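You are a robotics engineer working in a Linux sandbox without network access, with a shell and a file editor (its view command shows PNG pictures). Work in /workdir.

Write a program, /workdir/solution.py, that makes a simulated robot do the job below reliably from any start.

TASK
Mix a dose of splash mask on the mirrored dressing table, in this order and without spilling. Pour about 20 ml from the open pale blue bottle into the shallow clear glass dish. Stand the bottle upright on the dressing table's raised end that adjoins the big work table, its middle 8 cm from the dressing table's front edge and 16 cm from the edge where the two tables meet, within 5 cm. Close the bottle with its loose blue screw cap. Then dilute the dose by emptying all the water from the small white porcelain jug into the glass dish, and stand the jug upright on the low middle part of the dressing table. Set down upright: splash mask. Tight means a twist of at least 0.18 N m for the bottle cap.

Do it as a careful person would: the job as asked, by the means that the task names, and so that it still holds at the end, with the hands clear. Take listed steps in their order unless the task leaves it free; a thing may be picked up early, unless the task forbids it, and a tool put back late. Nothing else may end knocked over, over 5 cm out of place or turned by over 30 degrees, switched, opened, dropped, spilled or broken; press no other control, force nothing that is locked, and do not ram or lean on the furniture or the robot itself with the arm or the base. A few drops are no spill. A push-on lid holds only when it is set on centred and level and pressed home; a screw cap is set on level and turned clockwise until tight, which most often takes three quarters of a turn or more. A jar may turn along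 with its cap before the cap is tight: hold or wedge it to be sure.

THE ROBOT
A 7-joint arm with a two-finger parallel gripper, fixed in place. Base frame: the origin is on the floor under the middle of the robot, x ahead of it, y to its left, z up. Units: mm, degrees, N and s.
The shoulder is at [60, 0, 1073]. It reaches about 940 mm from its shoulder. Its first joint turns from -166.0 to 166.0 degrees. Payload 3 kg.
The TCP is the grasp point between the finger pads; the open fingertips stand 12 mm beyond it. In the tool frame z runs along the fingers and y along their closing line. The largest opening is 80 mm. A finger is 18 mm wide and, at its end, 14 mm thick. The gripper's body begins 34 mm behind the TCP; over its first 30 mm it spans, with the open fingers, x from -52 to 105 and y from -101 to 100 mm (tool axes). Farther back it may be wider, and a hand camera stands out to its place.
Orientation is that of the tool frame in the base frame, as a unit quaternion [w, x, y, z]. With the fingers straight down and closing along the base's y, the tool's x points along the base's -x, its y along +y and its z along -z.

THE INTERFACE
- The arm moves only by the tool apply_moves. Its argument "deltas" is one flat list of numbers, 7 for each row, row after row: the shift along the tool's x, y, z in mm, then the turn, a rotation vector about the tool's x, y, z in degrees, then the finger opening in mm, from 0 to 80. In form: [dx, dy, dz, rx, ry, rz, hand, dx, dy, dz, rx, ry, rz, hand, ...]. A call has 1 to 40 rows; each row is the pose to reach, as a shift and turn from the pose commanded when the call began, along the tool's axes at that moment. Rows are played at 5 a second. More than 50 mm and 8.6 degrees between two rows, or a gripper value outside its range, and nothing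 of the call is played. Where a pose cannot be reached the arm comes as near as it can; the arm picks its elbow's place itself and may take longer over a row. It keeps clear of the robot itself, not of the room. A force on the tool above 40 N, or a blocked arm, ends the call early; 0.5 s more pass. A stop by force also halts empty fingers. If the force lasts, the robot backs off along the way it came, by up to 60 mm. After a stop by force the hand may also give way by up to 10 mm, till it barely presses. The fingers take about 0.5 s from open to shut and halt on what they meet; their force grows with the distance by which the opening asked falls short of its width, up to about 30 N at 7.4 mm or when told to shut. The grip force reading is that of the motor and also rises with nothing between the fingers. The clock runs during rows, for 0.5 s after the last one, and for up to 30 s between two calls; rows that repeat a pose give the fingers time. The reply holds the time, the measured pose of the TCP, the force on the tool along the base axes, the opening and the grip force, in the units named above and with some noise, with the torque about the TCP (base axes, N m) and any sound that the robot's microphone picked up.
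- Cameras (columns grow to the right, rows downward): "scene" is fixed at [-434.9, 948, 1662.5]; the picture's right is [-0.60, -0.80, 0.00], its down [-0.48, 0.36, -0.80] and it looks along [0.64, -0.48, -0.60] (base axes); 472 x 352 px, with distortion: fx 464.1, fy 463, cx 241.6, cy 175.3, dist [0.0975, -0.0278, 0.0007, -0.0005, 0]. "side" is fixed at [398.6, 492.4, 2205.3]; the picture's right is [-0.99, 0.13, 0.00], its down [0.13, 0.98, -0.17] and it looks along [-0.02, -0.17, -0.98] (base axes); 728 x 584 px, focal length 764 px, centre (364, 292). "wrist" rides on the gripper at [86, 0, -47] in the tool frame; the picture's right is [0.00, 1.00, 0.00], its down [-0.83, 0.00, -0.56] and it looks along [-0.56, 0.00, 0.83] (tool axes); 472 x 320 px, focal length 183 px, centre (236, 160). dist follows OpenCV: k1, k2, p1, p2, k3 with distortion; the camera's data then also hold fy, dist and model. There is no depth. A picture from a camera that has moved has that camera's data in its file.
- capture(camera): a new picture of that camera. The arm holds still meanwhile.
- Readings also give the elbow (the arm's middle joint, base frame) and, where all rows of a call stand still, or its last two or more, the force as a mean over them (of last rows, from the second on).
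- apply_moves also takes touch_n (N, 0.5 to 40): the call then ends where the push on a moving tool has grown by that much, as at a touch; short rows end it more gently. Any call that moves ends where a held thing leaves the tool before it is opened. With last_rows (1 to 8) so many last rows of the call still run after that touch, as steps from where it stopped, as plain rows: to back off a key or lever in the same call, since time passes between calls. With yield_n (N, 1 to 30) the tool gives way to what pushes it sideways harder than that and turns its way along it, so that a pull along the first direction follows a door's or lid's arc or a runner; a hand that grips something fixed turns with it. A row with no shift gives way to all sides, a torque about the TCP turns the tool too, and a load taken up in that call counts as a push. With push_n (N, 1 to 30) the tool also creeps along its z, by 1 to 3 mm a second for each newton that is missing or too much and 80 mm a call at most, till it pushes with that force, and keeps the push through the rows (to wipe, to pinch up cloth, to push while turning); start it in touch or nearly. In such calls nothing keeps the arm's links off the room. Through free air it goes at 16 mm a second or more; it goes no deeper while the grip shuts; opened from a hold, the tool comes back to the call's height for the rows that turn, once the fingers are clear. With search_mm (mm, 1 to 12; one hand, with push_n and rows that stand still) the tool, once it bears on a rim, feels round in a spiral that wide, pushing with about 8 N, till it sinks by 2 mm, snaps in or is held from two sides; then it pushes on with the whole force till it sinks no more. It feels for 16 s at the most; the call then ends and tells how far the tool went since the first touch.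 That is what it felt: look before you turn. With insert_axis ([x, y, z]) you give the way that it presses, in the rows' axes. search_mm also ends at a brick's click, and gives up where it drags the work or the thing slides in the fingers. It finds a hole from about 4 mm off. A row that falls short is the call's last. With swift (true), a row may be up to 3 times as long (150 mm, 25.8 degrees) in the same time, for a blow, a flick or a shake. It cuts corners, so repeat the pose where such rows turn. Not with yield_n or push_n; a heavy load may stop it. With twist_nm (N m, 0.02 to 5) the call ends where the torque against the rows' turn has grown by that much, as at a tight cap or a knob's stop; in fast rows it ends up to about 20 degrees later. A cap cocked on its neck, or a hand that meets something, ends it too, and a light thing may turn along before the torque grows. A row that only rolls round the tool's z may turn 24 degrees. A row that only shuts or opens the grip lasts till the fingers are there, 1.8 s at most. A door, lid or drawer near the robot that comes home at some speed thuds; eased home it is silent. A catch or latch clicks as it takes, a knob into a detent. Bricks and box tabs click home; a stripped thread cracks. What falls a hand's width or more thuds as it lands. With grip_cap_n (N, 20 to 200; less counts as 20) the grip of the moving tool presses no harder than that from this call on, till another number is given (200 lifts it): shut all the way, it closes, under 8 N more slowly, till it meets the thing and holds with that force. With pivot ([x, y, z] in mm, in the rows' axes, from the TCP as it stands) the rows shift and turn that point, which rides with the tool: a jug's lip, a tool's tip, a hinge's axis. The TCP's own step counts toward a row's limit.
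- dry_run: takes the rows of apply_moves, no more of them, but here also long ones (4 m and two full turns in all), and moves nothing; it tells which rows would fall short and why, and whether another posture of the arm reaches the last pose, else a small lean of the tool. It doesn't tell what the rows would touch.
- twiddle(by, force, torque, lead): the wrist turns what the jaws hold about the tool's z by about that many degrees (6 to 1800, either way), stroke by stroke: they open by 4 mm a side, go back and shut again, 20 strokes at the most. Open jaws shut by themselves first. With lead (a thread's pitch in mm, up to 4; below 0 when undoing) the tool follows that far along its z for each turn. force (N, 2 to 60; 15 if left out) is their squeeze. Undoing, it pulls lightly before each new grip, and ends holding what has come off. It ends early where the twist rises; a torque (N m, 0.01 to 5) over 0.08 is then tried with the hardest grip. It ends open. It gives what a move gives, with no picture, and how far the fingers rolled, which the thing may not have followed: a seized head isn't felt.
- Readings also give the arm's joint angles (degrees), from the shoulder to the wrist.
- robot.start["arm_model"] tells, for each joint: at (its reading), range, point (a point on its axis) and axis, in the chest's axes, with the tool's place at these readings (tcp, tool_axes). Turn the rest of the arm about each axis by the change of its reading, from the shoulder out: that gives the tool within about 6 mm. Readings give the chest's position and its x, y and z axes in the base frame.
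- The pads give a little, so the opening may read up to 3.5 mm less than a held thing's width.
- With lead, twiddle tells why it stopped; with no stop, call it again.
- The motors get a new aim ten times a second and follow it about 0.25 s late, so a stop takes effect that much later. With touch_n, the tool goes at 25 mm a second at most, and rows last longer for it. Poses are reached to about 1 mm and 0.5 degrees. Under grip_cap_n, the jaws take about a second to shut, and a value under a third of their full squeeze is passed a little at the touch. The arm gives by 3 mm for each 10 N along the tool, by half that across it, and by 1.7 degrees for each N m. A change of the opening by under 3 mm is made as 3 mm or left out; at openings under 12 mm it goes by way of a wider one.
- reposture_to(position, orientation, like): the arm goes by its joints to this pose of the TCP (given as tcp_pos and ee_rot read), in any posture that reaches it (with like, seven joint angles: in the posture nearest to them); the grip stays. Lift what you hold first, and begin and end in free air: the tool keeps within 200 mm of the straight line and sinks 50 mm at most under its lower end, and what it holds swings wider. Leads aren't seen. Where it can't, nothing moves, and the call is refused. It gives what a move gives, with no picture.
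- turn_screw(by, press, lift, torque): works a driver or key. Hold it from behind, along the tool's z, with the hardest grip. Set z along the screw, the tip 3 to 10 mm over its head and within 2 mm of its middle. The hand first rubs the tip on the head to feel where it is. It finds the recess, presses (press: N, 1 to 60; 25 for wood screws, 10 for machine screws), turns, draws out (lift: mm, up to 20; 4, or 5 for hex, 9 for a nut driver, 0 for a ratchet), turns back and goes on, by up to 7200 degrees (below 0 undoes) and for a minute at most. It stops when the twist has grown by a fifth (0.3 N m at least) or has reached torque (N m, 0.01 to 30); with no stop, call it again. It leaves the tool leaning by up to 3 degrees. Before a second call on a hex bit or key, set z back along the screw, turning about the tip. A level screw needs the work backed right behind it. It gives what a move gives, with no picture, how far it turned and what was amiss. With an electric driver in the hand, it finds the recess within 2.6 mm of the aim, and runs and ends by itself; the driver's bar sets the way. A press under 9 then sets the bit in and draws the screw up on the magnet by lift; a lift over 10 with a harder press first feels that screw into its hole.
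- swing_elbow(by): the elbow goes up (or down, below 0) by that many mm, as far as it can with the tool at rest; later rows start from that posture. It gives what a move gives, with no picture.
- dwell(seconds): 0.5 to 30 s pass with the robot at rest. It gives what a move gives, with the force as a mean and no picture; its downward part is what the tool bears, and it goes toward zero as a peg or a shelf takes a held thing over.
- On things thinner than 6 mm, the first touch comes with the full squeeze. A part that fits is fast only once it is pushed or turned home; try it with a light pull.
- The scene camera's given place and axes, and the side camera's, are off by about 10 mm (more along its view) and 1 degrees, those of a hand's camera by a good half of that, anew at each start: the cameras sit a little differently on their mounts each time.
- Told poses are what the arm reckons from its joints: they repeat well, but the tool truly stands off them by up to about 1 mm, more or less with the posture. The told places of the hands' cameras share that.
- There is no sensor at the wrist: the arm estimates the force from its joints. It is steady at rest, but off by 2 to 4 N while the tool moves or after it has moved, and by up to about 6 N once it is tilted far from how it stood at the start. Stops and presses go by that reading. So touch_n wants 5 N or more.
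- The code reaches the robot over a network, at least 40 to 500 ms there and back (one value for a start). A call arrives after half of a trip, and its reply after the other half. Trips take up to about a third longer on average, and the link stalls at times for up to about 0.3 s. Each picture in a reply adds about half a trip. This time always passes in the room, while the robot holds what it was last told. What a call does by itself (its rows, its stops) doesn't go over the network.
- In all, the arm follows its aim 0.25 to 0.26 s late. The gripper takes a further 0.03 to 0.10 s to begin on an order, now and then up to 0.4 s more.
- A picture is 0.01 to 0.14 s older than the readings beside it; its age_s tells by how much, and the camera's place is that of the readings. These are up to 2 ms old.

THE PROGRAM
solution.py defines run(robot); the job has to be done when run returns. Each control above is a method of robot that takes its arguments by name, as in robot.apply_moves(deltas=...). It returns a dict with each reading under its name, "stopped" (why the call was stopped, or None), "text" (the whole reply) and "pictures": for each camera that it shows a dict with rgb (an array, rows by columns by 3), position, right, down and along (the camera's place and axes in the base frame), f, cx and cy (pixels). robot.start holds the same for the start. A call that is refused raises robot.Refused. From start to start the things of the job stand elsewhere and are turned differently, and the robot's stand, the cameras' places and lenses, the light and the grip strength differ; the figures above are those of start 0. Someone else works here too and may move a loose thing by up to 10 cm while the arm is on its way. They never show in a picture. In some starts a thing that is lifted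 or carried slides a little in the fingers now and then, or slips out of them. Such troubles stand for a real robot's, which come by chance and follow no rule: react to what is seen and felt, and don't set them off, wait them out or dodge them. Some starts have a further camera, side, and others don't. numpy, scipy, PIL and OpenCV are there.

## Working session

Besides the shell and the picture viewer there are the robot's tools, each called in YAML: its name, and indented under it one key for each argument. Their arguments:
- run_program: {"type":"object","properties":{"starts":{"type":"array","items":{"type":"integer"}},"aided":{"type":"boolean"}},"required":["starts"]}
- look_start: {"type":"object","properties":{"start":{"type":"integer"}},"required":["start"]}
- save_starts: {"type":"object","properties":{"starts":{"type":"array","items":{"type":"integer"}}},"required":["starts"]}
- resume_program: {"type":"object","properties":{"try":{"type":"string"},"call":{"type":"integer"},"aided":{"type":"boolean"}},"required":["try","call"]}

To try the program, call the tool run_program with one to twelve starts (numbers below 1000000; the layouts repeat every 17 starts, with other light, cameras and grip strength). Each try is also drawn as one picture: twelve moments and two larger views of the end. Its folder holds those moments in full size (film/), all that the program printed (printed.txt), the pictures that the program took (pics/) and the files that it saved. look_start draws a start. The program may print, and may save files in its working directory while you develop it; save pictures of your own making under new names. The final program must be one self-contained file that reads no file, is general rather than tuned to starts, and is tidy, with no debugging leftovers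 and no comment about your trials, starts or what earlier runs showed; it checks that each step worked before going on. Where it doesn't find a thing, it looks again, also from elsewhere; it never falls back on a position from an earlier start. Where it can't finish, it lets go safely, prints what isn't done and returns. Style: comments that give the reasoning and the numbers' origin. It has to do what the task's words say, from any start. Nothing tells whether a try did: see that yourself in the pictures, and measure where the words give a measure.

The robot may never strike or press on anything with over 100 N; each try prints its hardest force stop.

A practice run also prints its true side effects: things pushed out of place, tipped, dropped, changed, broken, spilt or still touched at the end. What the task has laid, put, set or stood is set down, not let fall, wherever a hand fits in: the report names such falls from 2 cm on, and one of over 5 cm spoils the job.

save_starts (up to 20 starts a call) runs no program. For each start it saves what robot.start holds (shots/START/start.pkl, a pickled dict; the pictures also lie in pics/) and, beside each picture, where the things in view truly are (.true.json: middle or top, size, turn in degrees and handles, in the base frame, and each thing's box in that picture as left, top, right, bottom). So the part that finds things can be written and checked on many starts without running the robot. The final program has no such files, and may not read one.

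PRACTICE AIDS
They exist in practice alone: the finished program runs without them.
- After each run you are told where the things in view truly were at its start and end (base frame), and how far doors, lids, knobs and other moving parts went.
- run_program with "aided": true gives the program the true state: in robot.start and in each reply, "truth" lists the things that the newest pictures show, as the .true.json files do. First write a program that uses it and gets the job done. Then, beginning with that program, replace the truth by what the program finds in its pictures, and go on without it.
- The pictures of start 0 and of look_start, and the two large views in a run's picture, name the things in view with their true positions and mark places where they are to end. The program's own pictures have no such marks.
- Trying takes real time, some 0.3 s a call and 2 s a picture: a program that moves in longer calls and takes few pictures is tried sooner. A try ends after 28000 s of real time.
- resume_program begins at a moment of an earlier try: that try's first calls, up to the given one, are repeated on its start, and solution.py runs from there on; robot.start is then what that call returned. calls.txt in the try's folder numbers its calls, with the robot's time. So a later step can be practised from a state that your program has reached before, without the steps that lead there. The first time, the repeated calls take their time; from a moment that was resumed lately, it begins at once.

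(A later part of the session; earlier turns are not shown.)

```bash
cd /workdir && ls && cat mk.sh && for f in a_base b_table c_arm; do echo "=== $f"; cat src/$f.py; done
```

```text
build.sh
cal.py
data.py
e1.py
e10.py
e11.py
e2.py
e3.py
e4.py
e5.py
e6.py
e7.py
e8.py
e9.py
kin.py
lib0.py
lib1.py
mk.sh
mont.py
mounts.pkl
ortho.py
ov.py
p1.py
p2.py
p3.py
p4.py
p5.py
p6.py
p7.py
p8.py
p9.py
pics
prep.py
runs
shots
solution.py
src
start0
t1.py
t2.py
tab.py
v
#!/bin/bash
cd /workdir/src; cat "$@" | grep -vE '^from [a-z]_[a-z]+ import' > ../solution.py
=== a_base
import cv2
import numpy as np
from scipy.optimize import least_squares, minimize
from scipy.spatial.transform import Rotation

HIGH, LOW = 800.0, 754.0
UP = np.array([0.0, 0.0, 1.0])


def turn(vector):
    """Rotation matrix of a rotation vector in degrees."""
    return Rotation.from_rotvec(np.asarray(vector, float), degrees=True).as_matrix()


def heading(azimuth):
    """Level unit vector(s) at an azimuth in degrees."""
    a = np.radians(azimuth)
    return np.stack([np.cos(a), np.sin(a), np.zeros_like(a)], -1)


def at(place, z):
    return np.array([place[0], place[1], z], float)


class View:
    """A picture of the hand camera, and the mapping between its pixels and the room."""

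    def __init__(self, picture):
        self.rgb = picture['rgb']
        self.f = picture['f']
        self.centre = np.array([picture['cx'], picture['cy']]) - 0.5
        u, _, vt = np.linalg.svd(np.array([picture['right'], picture['down'], picture['along']]).T)
        self.told = np.array(picture['position'], float), u @ vt
        self.p, self.R = self.told
        r, g, b = np.log(cv2.GaussianBlur(self.rgb.astype(np.float32), (0, 0), 0.6) + 30).transpose(2, 0, 1)
        self.tones = np.dstack([(r + g + b) / 3, g - r, b - g])
        self.free = np.ones(r.shape, np.float32)
        self.free[215:] = 0

    def place(self, mount, origin=np.zeros(3), axes=np.eye(3)):
        p, R = self.told
        self.p, self.R = axes.T @ (p + R @ mount[:3] - origin), axes.T @ R @ turn(mount[3:])
        return self

    def pixels(self, points):
        q = (points - self.p) @ self.R
        return q[..., :2] / np.maximum(q[..., 2:], 1e-3) * self.f + self.centre

    def rays(self, pixels):
        d = np.c_[(pixels - self.centre) / self.f, np.ones(len(pixels))] @ self.R.T
        return d / np.linalg.norm(d, axis=1, keepdims=True)

    def sample(self, points):
        """Tones at a two-dimensional array of points, and which of them the picture shows."""
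        uv = self.pixels(points).astype(np.float32)
        return (cv2.remap(self.tones, uv, None, cv2.INTER_LINEAR, borderMode=cv2.BORDER_REPLICATE),
                cv2.remap(self.free, uv, None, cv2.INTER_LINEAR))


def plane(xs, ys, z):
    x, y = np.meshgrid(xs, ys, indexing='ij')
    return np.dstack([x, y, np.full(x.shape, z)])
=== b_table
from a_base import *
def find_table(views):
    step = 10
    grid = np.arange(-1200, 1200, step)
    green, seen = 0, 0
    for view in views:
        tones, shown = view.sample(plane(grid, grid, HIGH))
        green, seen = green + shown * tones[..., 1], seen + shown
    green = green / np.maximum(seen, 1e-3)
    shown = (seen > 0.5).astype(np.float32)
    around = cv2.blur(green * shown, (25, 25)) / (cv2.blur(shown, (25, 25)) + 1e-3)
    greener = shown * np.tanh((green - around) / 0.015)
    x, y = np.meshgrid(np.arange(-400, 80, step) + step / 2, np.arange(-1100, 400, step) + step / 2, indexing='ij')
    inside = np.maximum(x, np.minimum(y, x + 340))
    outline = (np.sign(inside) * (abs(inside) < 60)).astype(np.float32)
    best = (-np.inf,)
    for yaw in range(-180, 180, 2):
        axes = turn([0, 0, yaw])
        index = ((plane(grid, grid, 0) @ axes.T)[..., 1::-1] - grid[0]) / step
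        turned = cv2.remap(greener, index.astype(np.float32), None, cv2.INTER_LINEAR)
        score = cv2.filter2D(turned, -1, outline / abs(outline).sum(), anchor=(110, 40), borderType=cv2.BORDER_CONSTANT)
        i, j = np.unravel_index(score.argmax(), score.shape)
        if score[i, j] > best[0]:
            best = score[i, j], yaw, axes @ [grid[i] - step / 2, grid[j] - step / 2, 0]
        ALL.append((score[i, j], yaw))
    return best

def fit_table(views, yaw, corner):
    """Refines on the edges"""
    pts, nrm = [], []
    for a, b, n in (((0, -10, HIGH), (0, -235, HIGH), (1, 0, 0)), ((22, -280, LOW), (22, -820, LOW), (1, 0, 0)),
                    ((0, -865, HIGH), (0, -1090, HIGH), (1, 0, 0)), ((-10, 0, HIGH), (-320, 0, HIGH), (0, 1, 0))):
        pts.append(np.linspace(a, b, 50)); nrm.append(np.tile(n, (50, 1)))
    pts, nrm = np.array(pts), np.array(nrm)
    def cost(x, width):
        axes = turn([0, 0, yaw + x[2] / 10]); total = 0
        for view in views:
            (a, sa), (b, sb) = (view.sample((pts + s * width * nrm + [x[0], x[1], 0]) @ axes.T + corner) for s in (1, -1))
            total -= (sa * sb * np.tanh((a[..., 1] - b[..., 1]) / 0.06)).sum()
        return total
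    x = np.zeros(3)
    for width in (12, 6, 3):
        x = minimize(cost, x, args=(width,), method='Nelder-Mead', options=dict(initial_simplex=x + width * np.eye(4, 3), xatol=0.2, fatol=0.2)).x
    axes = turn([0, 0, yaw + x[2] / 10])
    return yaw + x[2] / 10, corner + axes @ [x[0], x[1], 0]
ALL=[]
=== c_arm
from a_base import *
class Trouble(Exception):
    """A step did not work out."""


def hanging(azimuth, lean=0):
    """Fingers down, the camera looking toward the azimuth; a lean makes it look more steeply."""
    return turn([0, 0, azimuth]) @ turn([0, lean, 0]) @ np.diag([-1.0, 1, -1])


def reaching(azimuth, pitch):
    """Fingers toward the azimuth and pitched down from level, the camera on top."""
    return hanging(azimuth + 180, 90 - pitch)


class Arm:
    def __init__(self, robot):
        self.robot = robot
        self.reply = robot.start
        self.origin, self.axes = np.zeros(3), np.eye(3)
        self.mount = np.zeros(6)
        self.hand = 80.0
        self.p, self.R = self.measured()

    def measured(self):
        w, *xyz = self.reply['ee_rot']
        return (self.axes.T @ (self.reply['tcp_pos'] - self.origin),
                self.axes.T @ Rotation.from_quat(xyz + [w]).as_matrix())

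    def work_in(self, origin, axes):
        change = axes.T @ self.axes
        self.p, self.R = axes.T @ (self.axes @ self.p + self.origin - origin), change @ self.R
        self.origin, self.axes = origin, axes

    def rows(self, poses):
        return [float(v) for p, R in poses for v in (
            *self.R.T @ (p - self.p), *Rotation.from_matrix(self.R.T @ R).as_rotvec(degrees=True), self.hand)]

    def follow(self, poses, **options):
        for i in range(0, len(poses), 40):
            part = poses[i:i + 40]
            self.reply = self.robot.apply_moves(deltas=self.rows(part), **options)
            if self.reply['stopped']:
                self.p, self.R = self.measured()
                return self.reply['stopped']
            self.p, self.R = part[-1]
        return None

    def between(self, start, end, mm, degrees):
        swing = Rotation.from_matrix(start[1].T @ end[1]).as_rotvec(degrees=True)
        n = int(max(np.linalg.norm(end[0] - start[0]) / mm, np.linalg.norm(swing) / degrees)) + 1
        return [(start[0] + (end[0] - start[0]) * k / n, start[1] @ turn(swing * k / n)) for k in range(1, n + 1)]

    def through(self, stations, mm=45, degrees=8):
        poses = [(self.p, self.R)]
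        for station in stations:
            poses += self.between(poses[-1], station, mm, degrees)
        stopped = self.follow(poses[1:])
        if stopped:
            raise Trouble(stopped)
        p, R = self.measured()
        if np.linalg.norm(p - self.p) > 5:
            print('SHORT', (p - self.p).round(1), self.reply['joint angles'])

    def go(self, p, R=None, **pace):
        self.through([(np.asarray(p, float), self.R if R is None else R)], **pace)

    def roll(self, azimuth):
        now = np.degrees(np.arctan2(-self.R[1, 0], -self.R[0, 0]))
        now = (now + 115) % 360 - 115
        self.follow([(self.p, hanging(a)) for a in np.linspace(now, azimuth, int(abs(azimuth - now) / 22) + 2)[1:]])

    def look(self):
        self.shot = self.robot.capture(camera='wrist')
        return View(self.shot['pictures']['wrist']).place(self.mount, self.origin, self.axes)


def calibrate(views):
    """The camera's true place on its mount (shift and turn in its own axes)."""
    sift = cv2.SIFT_create(contrastThreshold=0.015, enable_precise_upscale=True)
    marks = []
    for view in views:
        points, codes = sift.detectAndCompute(cv2.cvtColor(view.rgb, cv2.COLOR_RGB2GRAY), view.free.astype(np.uint8))
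        marks.append((np.array([point.pt for point in points]), np.sqrt(codes / codes.sum(1, keepdims=True))))

    def miss(a, b, in_a, in_b):
        rays_a, rays_b, base = a.rays(in_a), b.rays(in_b), (b.p - a.p) / np.linalg.norm(b.p - a.p)
        across_a, across_b = np.cross(base, rays_a), np.cross(base, rays_b)
        return a.f * (across_a * rays_b).sum(1) / np.sqrt((across_a ** 2 + across_b ** 2).sum(1) + 1e-6)

    pairs = []
    for i, a in enumerate(views):
        for j, b in enumerate(views[:i]):
            found = [m for m, second in cv2.BFMatcher().knnMatch(marks[i][1], marks[j][1], k=2)
                     if m.distance < 0.75 * second.distance]
            if len(found) >= 8 and np.linalg.norm(a.p - b.p) > 30:
                in_a, in_b = marks[i][0][[m.queryIdx for m in found]], marks[j][0][[m.trainIdx for m in found]]
                near = abs(miss(a, b, in_a, in_b)) < 12
                if near.sum() >= 8:
                    pairs.append((a, b, in_a[near], in_b[near]))

    def misses(mount):
        for view in views:
            view.place(mount)
        return np.concatenate([miss(*pair) for pair in pairs] + [0.5 * mount / [6, 6, 6, 0.6, 0.6, 0.6]])

    mount = np.zeros(6)
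    for pixels in (3, 1, 0.4):
        r = least_squares(misses, mount, loss='cauchy', f_scale=pixels); mount = r.x
    calibrate.sd = 0.3*np.sqrt(np.diag(np.linalg.inv(r.jac.T@r.jac))); calibrate.n=len(r.fun)
    return mount
```

```bash
cd /workdir && for f in d_find e_cal x_collect; do echo "=== $f"; cat src/$f.py; done; echo; cat data.py; cat p9.py; cat mont.py
```

```text
=== d_find
from a_base import *
def ring_map(views, xs, ys, z, radius):
    step = xs[1] - xs[0]
    n = int(radius / step) + 3
    x, y = np.meshgrid(*[np.arange(-n, n + 1) * step] * 2, indexing='ij')
    ring = np.exp(-0.5 * ((np.hypot(x, y) - radius) / (0.6 * step)) ** 2)
    ring = (ring / ring.sum() * np.exp(2j * np.arctan2(y, x))).astype(np.complex64)
    wide = [np.arange(-n, len(v) + n) * step + v[0] for v in (xs, ys)]
    total, seen = 0, 0
    for view in views:
        tones, shown = view.sample(plane(*wide, z))
        shown = cv2.erode(shown, np.ones((3, 3)))
        gx, gy = np.gradient(tones * np.float32([1, 2, 2]), axis=(0, 1))
        edge = ((gx + 1j * gy) ** 2).sum(2) * shown / ((gx ** 2 + gy ** 2).sum(2) + (0.012 * step) ** 2)
        total = total + cv2.filter2D(edge.real.astype(np.float32), -1, ring.real) + cv2.filter2D(edge.imag.astype(np.float32), -1, ring.imag)
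        seen = seen + cv2.filter2D(shown, -1, abs(ring))
    return (total / np.maximum(seen, 2))[n:-n, n:-n]

ROUND = heading(np.arange(0, 360, 5.0))
def ring_score(views, centre, radius, spokes=ROUND, width=0.5):
    """Mean strength (0 to 1) of the edges across a level circle."""
    total = 0
    for view in views:
        (inner, outer), shown = view.sample(centre + np.array([radius - width, radius + width])[:, None, None] * spokes)
        change = np.linalg.norm((outer - inner) * [1, 2, 2], axis=1) / width
        total += (shown[0] * change / (change + 0.15)).mean()
    return total / len(views)

def climb(score, start, step):
    start = np.asarray(start, float)
    simplex = start + np.eye(len(start) + 1, len(start)) * step
    result = minimize(lambda x: -score(x), start, method='Nelder-Mead', options=dict(initial_simplex=simplex, xatol=0.02, fatol=1e-4))
    return result.x, -result.fun

def bead_map(views, xs, ys, z=784, radius=42, count=30, s1=1.0, s2=2.2, c=0.012):
    step = xs[1] - xs[0]
    n = int(radius / step) + 4
    x, y = np.meshgrid(*[np.arange(-n, n + 1) * step] * 2, indexing='ij')
    ring = np.exp(-0.5 * ((np.hypot(x, y) - radius) / 0.8) ** 2)
    ring = ring / ring.sum() * np.exp(1j * count * np.arctan2(y, x))
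    wide = [np.arange(-n, len(v) + n) * step + v[0] for v in (xs, ys)]
    spots, seen = 0, 0
    for view in views:
        tones, shown = view.sample(plane(*wide, z))
        fine, coarse = (cv2.GaussianBlur(tones[..., 0], (0, 0), mm / step) for mm in (s1, s2))
        d = fine - coarse
        spots = spots + shown * d / np.sqrt(cv2.GaussianBlur(d * d, (0, 0), 3 / step) + c ** 2)
        seen = seen + shown
    spots = (spots / np.sqrt(np.maximum(seen, 1))).astype(np.float32)
    return np.hypot(cv2.filter2D(spots, -1, ring.real), cv2.filter2D(spots, -1, ring.imag))[n:-n, n:-n]
=== e_cal
from a_base import *
class Calibration:
    def __init__(self):
        self.marks, self.pairs, self.mount = [], [], np.zeros(6)

    def add(self, view):
        view.place(self.mount)
        f, size = 200, 640
        level = np.array([[f, 0, -size / 2], [0, -f, -size / 2], [0, 0, -1.0]])
        warp = level @ view.R @ np.linalg.inv([[view.f, 0, view.centre[0]], [0, view.f, view.centre[1]], [0, 0, 1]])
        grey = cv2.warpPerspective(cv2.cvtColor(view.rgb, cv2.COLOR_RGB2GRAY), warp, (size, size), flags=cv2.INTER_CUBIC, borderMode=cv2.BORDER_REPLICATE)
        shown = cv2.erode(cv2.warpPerspective(view.free, warp, (size, size)).astype(np.uint8), np.ones((7, 7)))
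        points, codes = cv2.SIFT_create(contrastThreshold=CT, enable_precise_upscale=True).detectAndCompute(grey, shown)
        if len(points) < 20:
            return
        pixels = cv2.perspectiveTransform(np.array([[point.pt for point in points]]), np.linalg.inv(warp))[0]
        angles = np.array([point.angle for point in points])
        codes = np.sqrt(codes / codes.sum(1, keepdims=True))
        for other, its_pixels, its_angles, its_codes in self.marks:
            other.place(self.mount)
            if np.linalg.norm(view.p - other.p) < 40:
                continue
            alike = (abs((angles[:, None] - its_angles + 180) % 360 - 180) < 25).astype(np.uint8)
            found = [m[0] for m in cv2.BFMatcher().knnMatch(codes, its_codes, k=2, mask=alike) if len(m) == 2 and m[0].distance < RT * m[1].distance]
            if len(found) < 8:
                continue
            here, there = pixels[[m.queryIdx for m in found]], its_pixels[[m.trainIdx for m in found]]
            near = abs(self.miss(view, other, here, there)) < 15
            if near.sum() >= 8:
                self.pairs.append((view, other, here[near], there[near]))
        self.marks.append((view, pixels, angles, codes))

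    @staticmethod
    def miss(a, b, in_a, in_b):
        rays_a, rays_b, base = a.rays(in_a), b.rays(in_b), (b.p - a.p) / np.linalg.norm(b.p - a.p)
        across_a, across_b = np.cross(base, rays_a), np.cross(base, rays_b)
        return a.f * (across_a * rays_b).sum(1) / np.sqrt((across_a ** 2 + across_b ** 2).sum(1) + 1e-6)

    def solve(self):
        def misses(mount):
            for view, *_ in self.marks:
                view.place(mount)
            return np.concatenate([self.miss(*pair) for pair in self.pairs] + [0.3 * mount / [6, 6, 12, 0.6, 0.6, 0.6]])
        for pixels in (3, 1, 0.4):
            r = least_squares(misses, self.mount, loss='cauchy', f_scale=pixels, x_scale=[1,1,1,.1,.1,.1], xtol=1e-4); self.mount = r.x
        self.sd = 0.3*np.sqrt(np.diag(np.linalg.inv(r.jac.T@r.jac))); self.n=len(r.fun); self.med=np.median(abs(r.fun))
        return self.mount
CT=0.015; RT=0.75
=== x_collect
import pickle
def run(robot):
    a=Arm(robot); out=[]; T={t['name']:t for t in robot.start['truth']}
    def shot(tag):
        v=a.look(); t={t['name']:t for t in a.shot['truth']}; T.update(t); out.append((tag,a.shot['pictures']['wrist'],t)); return v
    V=[]
    for az in (80,40,0,-40):
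        a.go(430*heading(az)+1200*UP,hanging(az)); V.append(shot('arc'))
    s,yaw,c=find_table(V); a.work_in(c,turn([0,0,yaw]))
    for cam,az,lean in (((60,-770,1110),-20,25),((-120,-650,1050),15,-10),((90,-600,1100),25,30),((-120,-420,1050),-15,-10),((80,-330,1100),-20,30),((-100,-200,1070),15,-5),((90,-120,1110),25,25)):
        R=hanging(az,lean); a.go(cam-R@[86,0,-47],R); V.append(shot('row'))
    def L(p): return a.axes.T@(np.array(p)-a.origin)
    for n,tag,z in (('bottle cap','cap',915),('splash mask bottle','bottle',1000),('crystal dish','dish',925),('small porcelain jug','jug',915)):
        c0=np.array(T[n]['centre']); c=L(c0)+[1.5,-2,0]
        a.go(at(a.p,1015)); a.go(at(c,1015),hanging(-45 if tag in('cap','dish') else 135))
        a.go(at(c,z))
        for y in (-45,45,135) if tag in('cap','dish') else (135,45,-45):
            a.roll(y); shot(tag)
        if np.abs(c0-T[n]['centre']).max()>2: print('MOVED',n,L(c0),L(T[n]['centre']))
        if tag=='bottle':
            b=c; d=L(T['crystal dish']['centre'])
            a.go(at(c,1015)); 
            for al in (-35,-50):
                S=[(at(c,1015),hanging(45)),(at(c,1015),hanging(150)),(at(b-90*heading(-30),1000),reaching(-30,12)),(at(b-90*heading(-30),890),reaching(-30,12)),(at(b,880),reaching(-30,12)),(at(d,900),reaching(al,12))]
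                S+=[(at(d-heading(al)*w,h),reaching(al,12+t)) for t,w,h in ((30,45,930),(60,60,860),(80,65,835),(100,65,840),(115,65,850))]
                print(robot.dry_run(deltas=a.rows(S)))
    pickle.dump((out,T,dict(robot.start)),open('data.pkl','wb'))

import pickle,glob,sys,numpy as np
sys.path.insert(0,'src')
from a_base import *
def load(pat='runs/*/data.pkl'):
    for f in sorted(glob.glob(pat)):
        out,T,st=pickle.load(open(f,'rb'))
        yield f.split('/')[1],out,T
def frame(T):
    top=T['dressing table top']; o=np.array(top['top']); o[2]=0
    return o+turn([0,0,top['yaw']])@[190,-550,0],turn([0,0,top['yaw']+180])
def things(T):
    o,R=frame(T); d={}
    for k,n in (('cap','bottle cap'),('bottle','splash mask bottle'),('dish','crystal dish'),('jug','small porcelain jug')):
        if n not in T: continue
        c=np.array(T[n]['centre'])
        if k=='jug':
            c=c+5.5*heading(T[n]['yaw']); d['handle']=(T[n]['yaw']-T['dressing table top']['yaw']+180)%360-180
        d[k]=(R.T@(c-o))[:2]
    return d
def sets(pat='runs/018*/data.pkl'):
    M=pickle.load(open('mounts.pkl','rb'))
    for name,out,T in load(pat):
        o,R=frame(T); G={}
        for t,p,_ in out: G.setdefault(t,[]).append(View(p).place(M[name],o,R))
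        yield name[4:],G,things(T)
from data import *
from d_find import *
from mont import mont
from e_cal import Calibration
import os
M=pickle.load(open('mounts.pkl','rb'))
for name,out,T in load('runs/017*/data.pkl'):
    if name in M: continue
    V=[View(p) for t,p,_ in out]; C=Calibration()
    for v in V: C.add(v)
    m=C.solve()
    # top-down views only: take the shift along the fingers from the cap's height
    o,R=frame(T); th=things(T); W=[v.place(m,o,R) for v,(t,_,_) in zip(V,out) if t=='cap']
    zs=np.arange(815,846,1.5); xs=th['cap'][0]+np.arange(-8,8,1.); ys=th['cap'][1]+np.arange(-8,8,1.)
    z=zs[np.argmax([ring_map(W,xs,ys,z,12.5).max() for z in zs])]
    x,_=climb(lambda x: ring_score(W,x,12.5),[*th['cap'],z],1)
    m[:3]+=(x[2]-829.7)*np.array([0,-.56,.83]); M[name]=m; print(name,m.round(1))
pickle.dump(M,open('mounts.pkl','wb'))
ims=[]
az=np.arange(-180,180,3.)
for name,G,T in sets('runs/01[78]*/data.pkl'):
    V=G['jug']; c,_=climb(lambda x: ring_score(V,x,18),[*T['jug'],836.5],1); c=at(c,LOW)
    arc=np.array([(28,76),(33,73),(36.5,68),(38,62),(37.5,56),(35,50)])
    P=c+arc[:,:1,None]*heading(az)+arc[:,1:,None]*UP
    col=0; edge=0
    for v in V:
        t,_=v.sample(P)
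        ref=np.median(v.sample(c+18.5*ROUND[None]+81*UP)[0][0],0)
        d=np.linalg.norm((t-ref)[...,1:],axis=2)/0.04+np.maximum(ref[0]-t[...,0]-0.25,0)/0.3
        col=col+(1/(1+d*d)).mean(0)
        tang=np.gradient(P,axis=0); n=np.cross(tang,P-v.p); n/=np.linalg.norm(n,axis=2,keepdims=True)
        e=[np.linalg.norm((v.sample(P+s*4.5*n)[0]-v.sample(P+s*2*n)[0])*[1,2,2],axis=2) for s in (1,-1)]
        e=np.minimum(*e); edge=edge+(e/(e+.1)).mean(0)
    s=name
    for m in (col,edge,col*edge):
        err=(az-T['handle']+180)%360-180
        s+=' | %+4.0f %.2f/%.2f'%(err[m.argmax()],m[abs(err)<12].max(),m[abs(err)>25].max())
    print(s)
import pickle,sys,cv2,numpy as np
def mont(ims,cols,path,sc=1):
    h=max(i.shape[0] for i in ims); w=max(i.shape[1] for i in ims)
    rows=(len(ims)+cols-1)//cols
    M=np.zeros((rows*h,cols*w,3),np.uint8)
    for k,i in enumerate(ims):
        r,c=divmod(k,cols); M[r*h:r*h+i.shape[0],c*w:c*w+i.shape[1]]=i if i.ndim==3 else i[...,None]
    if sc!=1: M=cv2.resize(M,None,fx=sc,fy=sc,interpolation=cv2.INTER_CUBIC if sc>1 else cv2.INTER_AREA)
    cv2.imwrite(path,M[...,::-1])
if __name__=='__main__':
    for cam in ('scene','wrist','side'):
        ims=[]
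        for s in range(17):
            d=pickle.load(open(f'shots/{s}/start.pkl','rb'))
            im=d['pictures'][cam]['rgb'].copy(); cv2.putText(im,str(s),(5,20),0,0.7,(255,0,0),2); ims.append(im)
        mont(ims[:9],3,f'v/{cam}_a.png',0.7 if cam=='side' else 1);mont(ims[9:],3,f'v/{cam}_b.png',0.7 if cam=='side' else 1)
```

```bash
cd /workdir && ls runs runs/005_start4 runs/016_start4 | head -80; for f in e2 e3 e4 e10 e11; do echo "=== $f"; cat $f.py; done; echo; cat lib0.py lib1.py | head -220
```

```text
runs:
003_start4
004_start4
005_start4
006_start4
007_start4
008_start4
009_start4
010_start4
011_start4
012_start4
013_start4
014_start4
015_start4
016_start4
017_start0
017_start1
017_start2
017_start3
017_start5
017_start6
017_start7
017_start8
017_start9
018_start10
018_start11
018_start12
018_start13
018_start14
018_start15
018_start16
018_start21
018_start25
019_start4

runs/005_start4:
calls.txt
film
film.png
log.pkl
pics
printed.txt
solution.py

runs/016_start4:
calls.txt
film
film.png
log.pkl
pics
printed.txt
solution.py
=== e2
def brief(r): return ' '.join(f"{k}={r[k]}" for k in ('clock','tcp_pos','force','ft_torque','opening','grasp_force','joint angles') if k in r)+' '+str(r['stopped'])
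def run(robot):
    a=Arm(robot); T=truth(robot.start); K=Kin(robot.start)
    top=T['dressing table top']; o=np.array(top['top']); o[2]=0; TR=rv([0,0,top['yaw']]); az0=top['yaw']+180
    az0=(az0+180)%360-180
    def W(x,y,z): return o+TR@np.array([x,y,z])
    b=np.array(T['splash mask bottle']['centre']); d=np.array(T['crystal dish']['centre'])
    az=az0-22; R=toolR(az,10); f=rv([0,0,az])@[1,0,0]
    g=np.array([b[0],b[1],880.])
    p=g-f*90+[0,0,160]
    q,e=K.ik(p,R,[az0+40,40,-20,105,-110,45,-26]); print(q,e)
    r=a.rec(robot.reposture_to(position=list(p),orientation=Rquat(R),like=list(q))); print(r['text']); a.p,a.R=p,R
    a.cap('scene'); a.cap('side'); a.cap()
    print(brief(a.go(g-f*90))); a.cap()
    print(brief(a.go(g,mm=20))); a.cap()
    print(brief(a.rows([(a.p,a.R)]*5,hand=0))); a.cap()
    print(brief(a.rec(robot.dwell(seconds=2))))
    print(brief(a.go(g+[0,0,60],mm=15))); a.cap()
    print(brief(a.rec(robot.dwell(seconds=2))))
    lip=R.T@(np.array([0,0,54.])+f*9)
    side=rv([0,0,az])@[0,1,0]
    def pose(t,h):
        Q=rv(side*t)@R
        return np.array([d[0],d[1],h])-f*8-Q@lip,Q
    print(brief(a.go(*pose(0,994),mm=20)))
    for t,h in ((20,960),(40,900),(50,870),(55,860)):
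        print(t,brief(a.go(*pose(t,h),mm=15,deg=3)))
    for t in range(58,92,2):
        h=np.interp(t,[55,70,90],[860,830,820])
        a.go(*pose(t,h),deg=1); a.cap()
        print(t,brief(a.rec(robot.dwell(seconds=1.5)))); r=a.cap(); print(truth(r).get('crystal dish'),truth(r).get('splash mask bottle'))
    a.cap('scene'); a.cap('side')
    for t,h in ((70,835),(55,860),(40,900),(0,994)):
        print(t,brief(a.go(*pose(t,h),mm=15,deg=5)))
    a.cap()
    pickle.dump(a.log,open('log.pkl','wb'))
=== e3
def run(robot):
    print(robot.start.keys())
    a=Arm.__new__(Arm); a.robot=robot; a.log=[]; a.hand=0; a.last=robot.dwell(seconds=0.5); a.sync()
    d=np.array([632,94,770.])
    az=-55; R=toolR(az,10); f=rv([0,0,az])@[1,0,0]
    lip=R.T@(np.array([0,0,54.])+f*9)
    side=rv([0,0,az])@[0,1,0]
    def pose(t,h,off=(0,0,0)):
        Q=rv(side*t)@R
        return np.array([d[0],d[1],h])+off-f*8-Q@lip,Q
    off=np.array([0,-290,0.])
    a.go(*pose(0,994,off),mm=20)
    for t,h in ((20,960),(40,900),(55,860),(80,830),(88,830)):
        a.go(*pose(t,h,off),mm=25,deg=5)
    a.go(*pose(93,830,off),deg=1); a.rec(robot.dwell(seconds=5)); a.cap()
    a.go(*pose(70,840,off),deg=3);a.cap()
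    pickle.dump(a.log,open('log.pkl','wb'))
=== e4
def run(robot):
    a=Arm(robot); T=truth(robot.start); K=Kin(robot.start)
    b=np.array(T['splash mask bottle']['centre']); c=np.array(T['bottle cap']['centre'])
    def down(az): return rv([0,0,az])@np.diag([-1.,1,-1])
    def st(tag):
        r=a.cap(); t=truth(r); print(tag,[(t[k]['centre'],t[k]['yaw'],t[k]['tilt'],t[k]['foot_top_z']) for k in ('splash mask bottle','bottle cap') if k in t])
    a.go([c[0],c[1],960],down(0)); a.go([c[0],c[1],819],hand=50)
    print(brief(a.rows([(a.p,a.R)],hand=0)))
    a.go([c[0],c[1],1000]); st('lift')
    a.go([b[0],b[1],1000],down(90)); a.go([b[0],b[1],958]); st('over')
    r=a.go([b[0],b[1],915],mm=2,touch_n=6); print(r['text']); a.sync(); st('on')
    for k in range(9):
        r=a.rows(a.line(a.p,a.R@rv([0,0,30]),deg=10),push_n=10); print(brief(r), [l for l in r['text'].split('\n')[11:]]); a.sync(); st(k)
    a.rows([(a.p,a.R)],hand=50); a.go(a.p+[0,0,60]); st('end')
    pickle.dump(a.log,open('log.pkl','wb'))
=== e10
def run(robot):
    a=Arm(robot); T=truth(robot.start); K=Kin(robot.start)
    def down(az): return rv([0,0,az])@np.diag([-1.,1,-1])
    def b2(r): return f"{r['clock']} {r['tcp_pos']} F{r['force']} o{r['opening']} q{np.round(r['joint angles']).astype(int).tolist()} {str(r['stopped'])[:60]}"
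    def st(tag):
        r=a.cap(); t=truth(r).get('small porcelain jug'); print(tag,t and (t['centre'],t['yaw'],t['tilt']))
    def posture(p,R,seed):
        q,e=K.ik(p,R,seed); a.rec(robot.reposture_to(position=list(p),orientation=Rquat(R),like=list(q))); a.p,a.R=np.array(p,float),R
    j=T['small porcelain jug']; y=j['yaw']; c=np.array(j['centre'][:2])+5.5*np.array([np.cos(np.radians(y)),np.sin(np.radians(y))]); h=y+180
    S=np.array([640,-250.]); al=-70; want=al+180
    # top grasp, camera on the handle's side
    g=h+180
    posture([*c,1000],down(g),[-20,20,0,110,0,50,-80]); st('above')
    a.go([*c,880]); st('near')
    a.go([*c,830],mm=20); print(b2(a.rows([(a.p,a.R)],hand=0))); st('held')
    a.go([*c,840],mm=5); a.go([*S,840],down(g+want-h),mm=10,deg=4); st('moved')
    print(b2(a.go([*S,830],mm=3))); a.rows([(a.p,a.R)],hand=70); a.go([*S,1000]); st('left')
    R=toolR(al,12); f=rv([0,0,al])@[1,0,0]; side=rv([0,0,al])@[0,1,0]
    G=np.array([*S,754+57.])-f*8
    posture(G-f*70+[0,0,130],R,[30,30,0,120,-100,70,-20]); st('side above')
    print(b2(a.go(G-f*70+[0,0,15],hand=60))); st('side')
    print(b2(a.go(G,mm=15))); st('around')
    print(b2(a.rows([(a.p,a.R)],hand=0))); st('grip'); a.cap('scene')
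    print(b2(a.go(G+[0,0,55],mm=10))); st('lifted')
    d=np.array(T['crystal dish']['centre'])
    lip=R.T@(f*27+[0,0,25])
    def pose(t):
        Q=rv(side*t)@R; s,c=np.sin(np.radians(t)),np.cos(np.radians(t))
        z=785+10+max(82*c+3*s,57*c+10*s,5)
        z=max(z,np.interp(t,[100,150],[800,822]))
        return np.array([d[0],d[1],z])-f*np.interp(t,[90,140],[14,4])-Q@lip,Q
    p,_=pose(0); print(b2(a.go([p[0],p[1],a.p[2]],mm=15))); st('over')
    for t in (20,40,50):
        a.go(*pose(t),deg=3,mm=15)
    st(50)
    for t in range(55,151,5):
        r=a.go(*pose(t),deg=1); a.cap()
        if t%20==0 or r['stopped']: print(t,b2(r)); st(t)
        if t in (90,150): a.cap('scene')
    a.rec(robot.dwell(seconds=2)); st('end')
    for t in range(140,-1,-20): a.go(*pose(t),deg=5,mm=20)
    st('up')
    a.go([G[0],G[1],a.p[2]],mm=20); print(b2(a.go(G+[0,0,5],mm=15))); print(b2(a.go(G-[0,0,3],touch_n=6))); st('down')
    a.rows([(a.p,a.R)],hand=60); a.go(G-f*70+[0,0,15],mm=20); a.go(a.p+[0,0,100]); st('clear')
    pickle.dump(a.log,open('log.pkl','wb'))
=== e11
def run(robot):
    a=Arm(robot); out=[]; T={}
    def down(az): return rv([0,0,az])@np.diag([-1.,1,-1])
    def shot(tag):
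        r=a.cap(); t=truth(r); T.update(t); out.append((tag,r['pictures']['wrist'],t))
    T.update(truth(robot.start))
    for az in (80,40,0,-40):
        a.go(rv([0,0,az])@[430,0,1200],down(az),mm=48,deg=8.4); shot('arc')
    top=T['dressing table top']; o=np.array(top['top']); o[2]=0; TR=rv([0,0,top['yaw']]); az0=(top['yaw']+360)%360-180
    def W(x,y,z): return o+TR@np.array([x,y,z])
    def L(p): return (TR.T@(np.array(p)-o)).round()
    for y,t in ((260,-20),(100,20),(-80,-20),(-240,20),(-400,-20),(-500,20)):
        a.go(W(140,y,1050),down(az0+t),mm=48,deg=8.4); shot('row')
    rng=np.random.default_rng(1)
    for n,tag,z in (('bottle cap','cap',925),('splash mask bottle','bottle',1012),('crystal dish','dish',925),('small porcelain jug','jug',925)):
        c=np.array(T[n]['centre']); c0=c.copy(); c[:2]+=rng.normal(0,2,2)
        a.go([a.p[0],a.p[1],1015],mm=48); a.go([c[0],c[1],1015],mm=48)
        ys=(-45,45,135) if tag in('cap','dish') else (135,45,-45)
        for k,y in enumerate(ys):
            if k==0: a.go([c[0],c[1],z],down(az0+y),mm=48,deg=8.4)
            else: a.rows(a.line(a.p,down(az0+y),deg=23))
            shot(tag)
        if np.abs(c0-T[n]['centre']).max()>2: print('MOVED',n,L(c0),L(T[n]['centre']))
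    pickle.dump((out,T,{k:v for k,v in robot.start.items()}),open('data.pkl','wb'))

import numpy as np, pickle, cv2, time
from scipy.spatial.transform import Rotation as Rot
def quatR(q): return Rot.from_quat([q[1],q[2],q[3],q[0]]).as_matrix()
def Rquat(R):
    q=Rot.from_matrix(R).as_quat(); return [float(q[3]),float(q[0]),float(q[1]),float(q[2])]
def rv(v): return Rot.from_rotvec(np.asarray(v,float),degrees=True).as_matrix()
class Arm:
    def __init__(s,robot):
        s.robot=robot; s.last=robot.start; s.p=np.array(s.last['tcp_pos']); s.R=quatR(s.last['ee_rot']); s.hand=80.; s.log=[]
    def rec(s,r):
        s.last=r; s.log.append(r); return r
    def sync(s):
        s.p=np.array(s.last['tcp_pos']); s.R=quatR(s.last['ee_rot'])
    def rows(s,poses,hand=None,**kw):
        if hand is not None: s.hand=hand
        for i in range(0,len(poses),40):
            d=[]
            for p,R in poses[i:i+40]:
                d+=list(s.R.T@(p-s.p))+list(Rot.from_matrix(s.R.T@R).as_rotvec(degrees=True))+[s.hand]
            r=s.rec(s.robot.apply_moves(deltas=[float(x) for x in d],**kw))
            s.p,s.R=p,R
            if r['stopped']: print('STOP',r['stopped']); s.sync(); break
        return r
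    def line(s,p,R,mm=40,deg=8,p0=None,R0=None):
        p0=s.p if p0 is None else p0; R0=s.R if R0 is None else R0
        w=Rot.from_matrix(R0.T@R).as_rotvec(degrees=True)
        n=int(max(1,np.ceil(np.linalg.norm(p-p0)/mm),np.ceil(np.linalg.norm(w)/deg)))
        return [(p0+(p-p0)*k/n,R0@rv(w*k/n)) for k in range(1,n+1)]
    def go(s,p,R=None,hand=None,mm=40,deg=8,**kw):
        R=s.R if R is None else R
        r=s.rows(s.line(np.asarray(p,float),R,mm,deg),hand,**kw)
        e=np.linalg.norm(np.array(r['tcp_pos'])-p)
        if e>3: print('short',round(e,1),r['joint angles'])
        return r
    def cap(s,c='wrist'):
        return s.rec(s.robot.capture(camera=c))
def truth(r):
    return {t['name']:t for t in r.get('truth',[])}
def brief(r): return ' '.join(f"{k}={r[k]}" for k in ('clock','tcp_pos','force','ft_torque','opening','grasp_force','joint angles') if k in r)+' '+str(r['stopped'])
```

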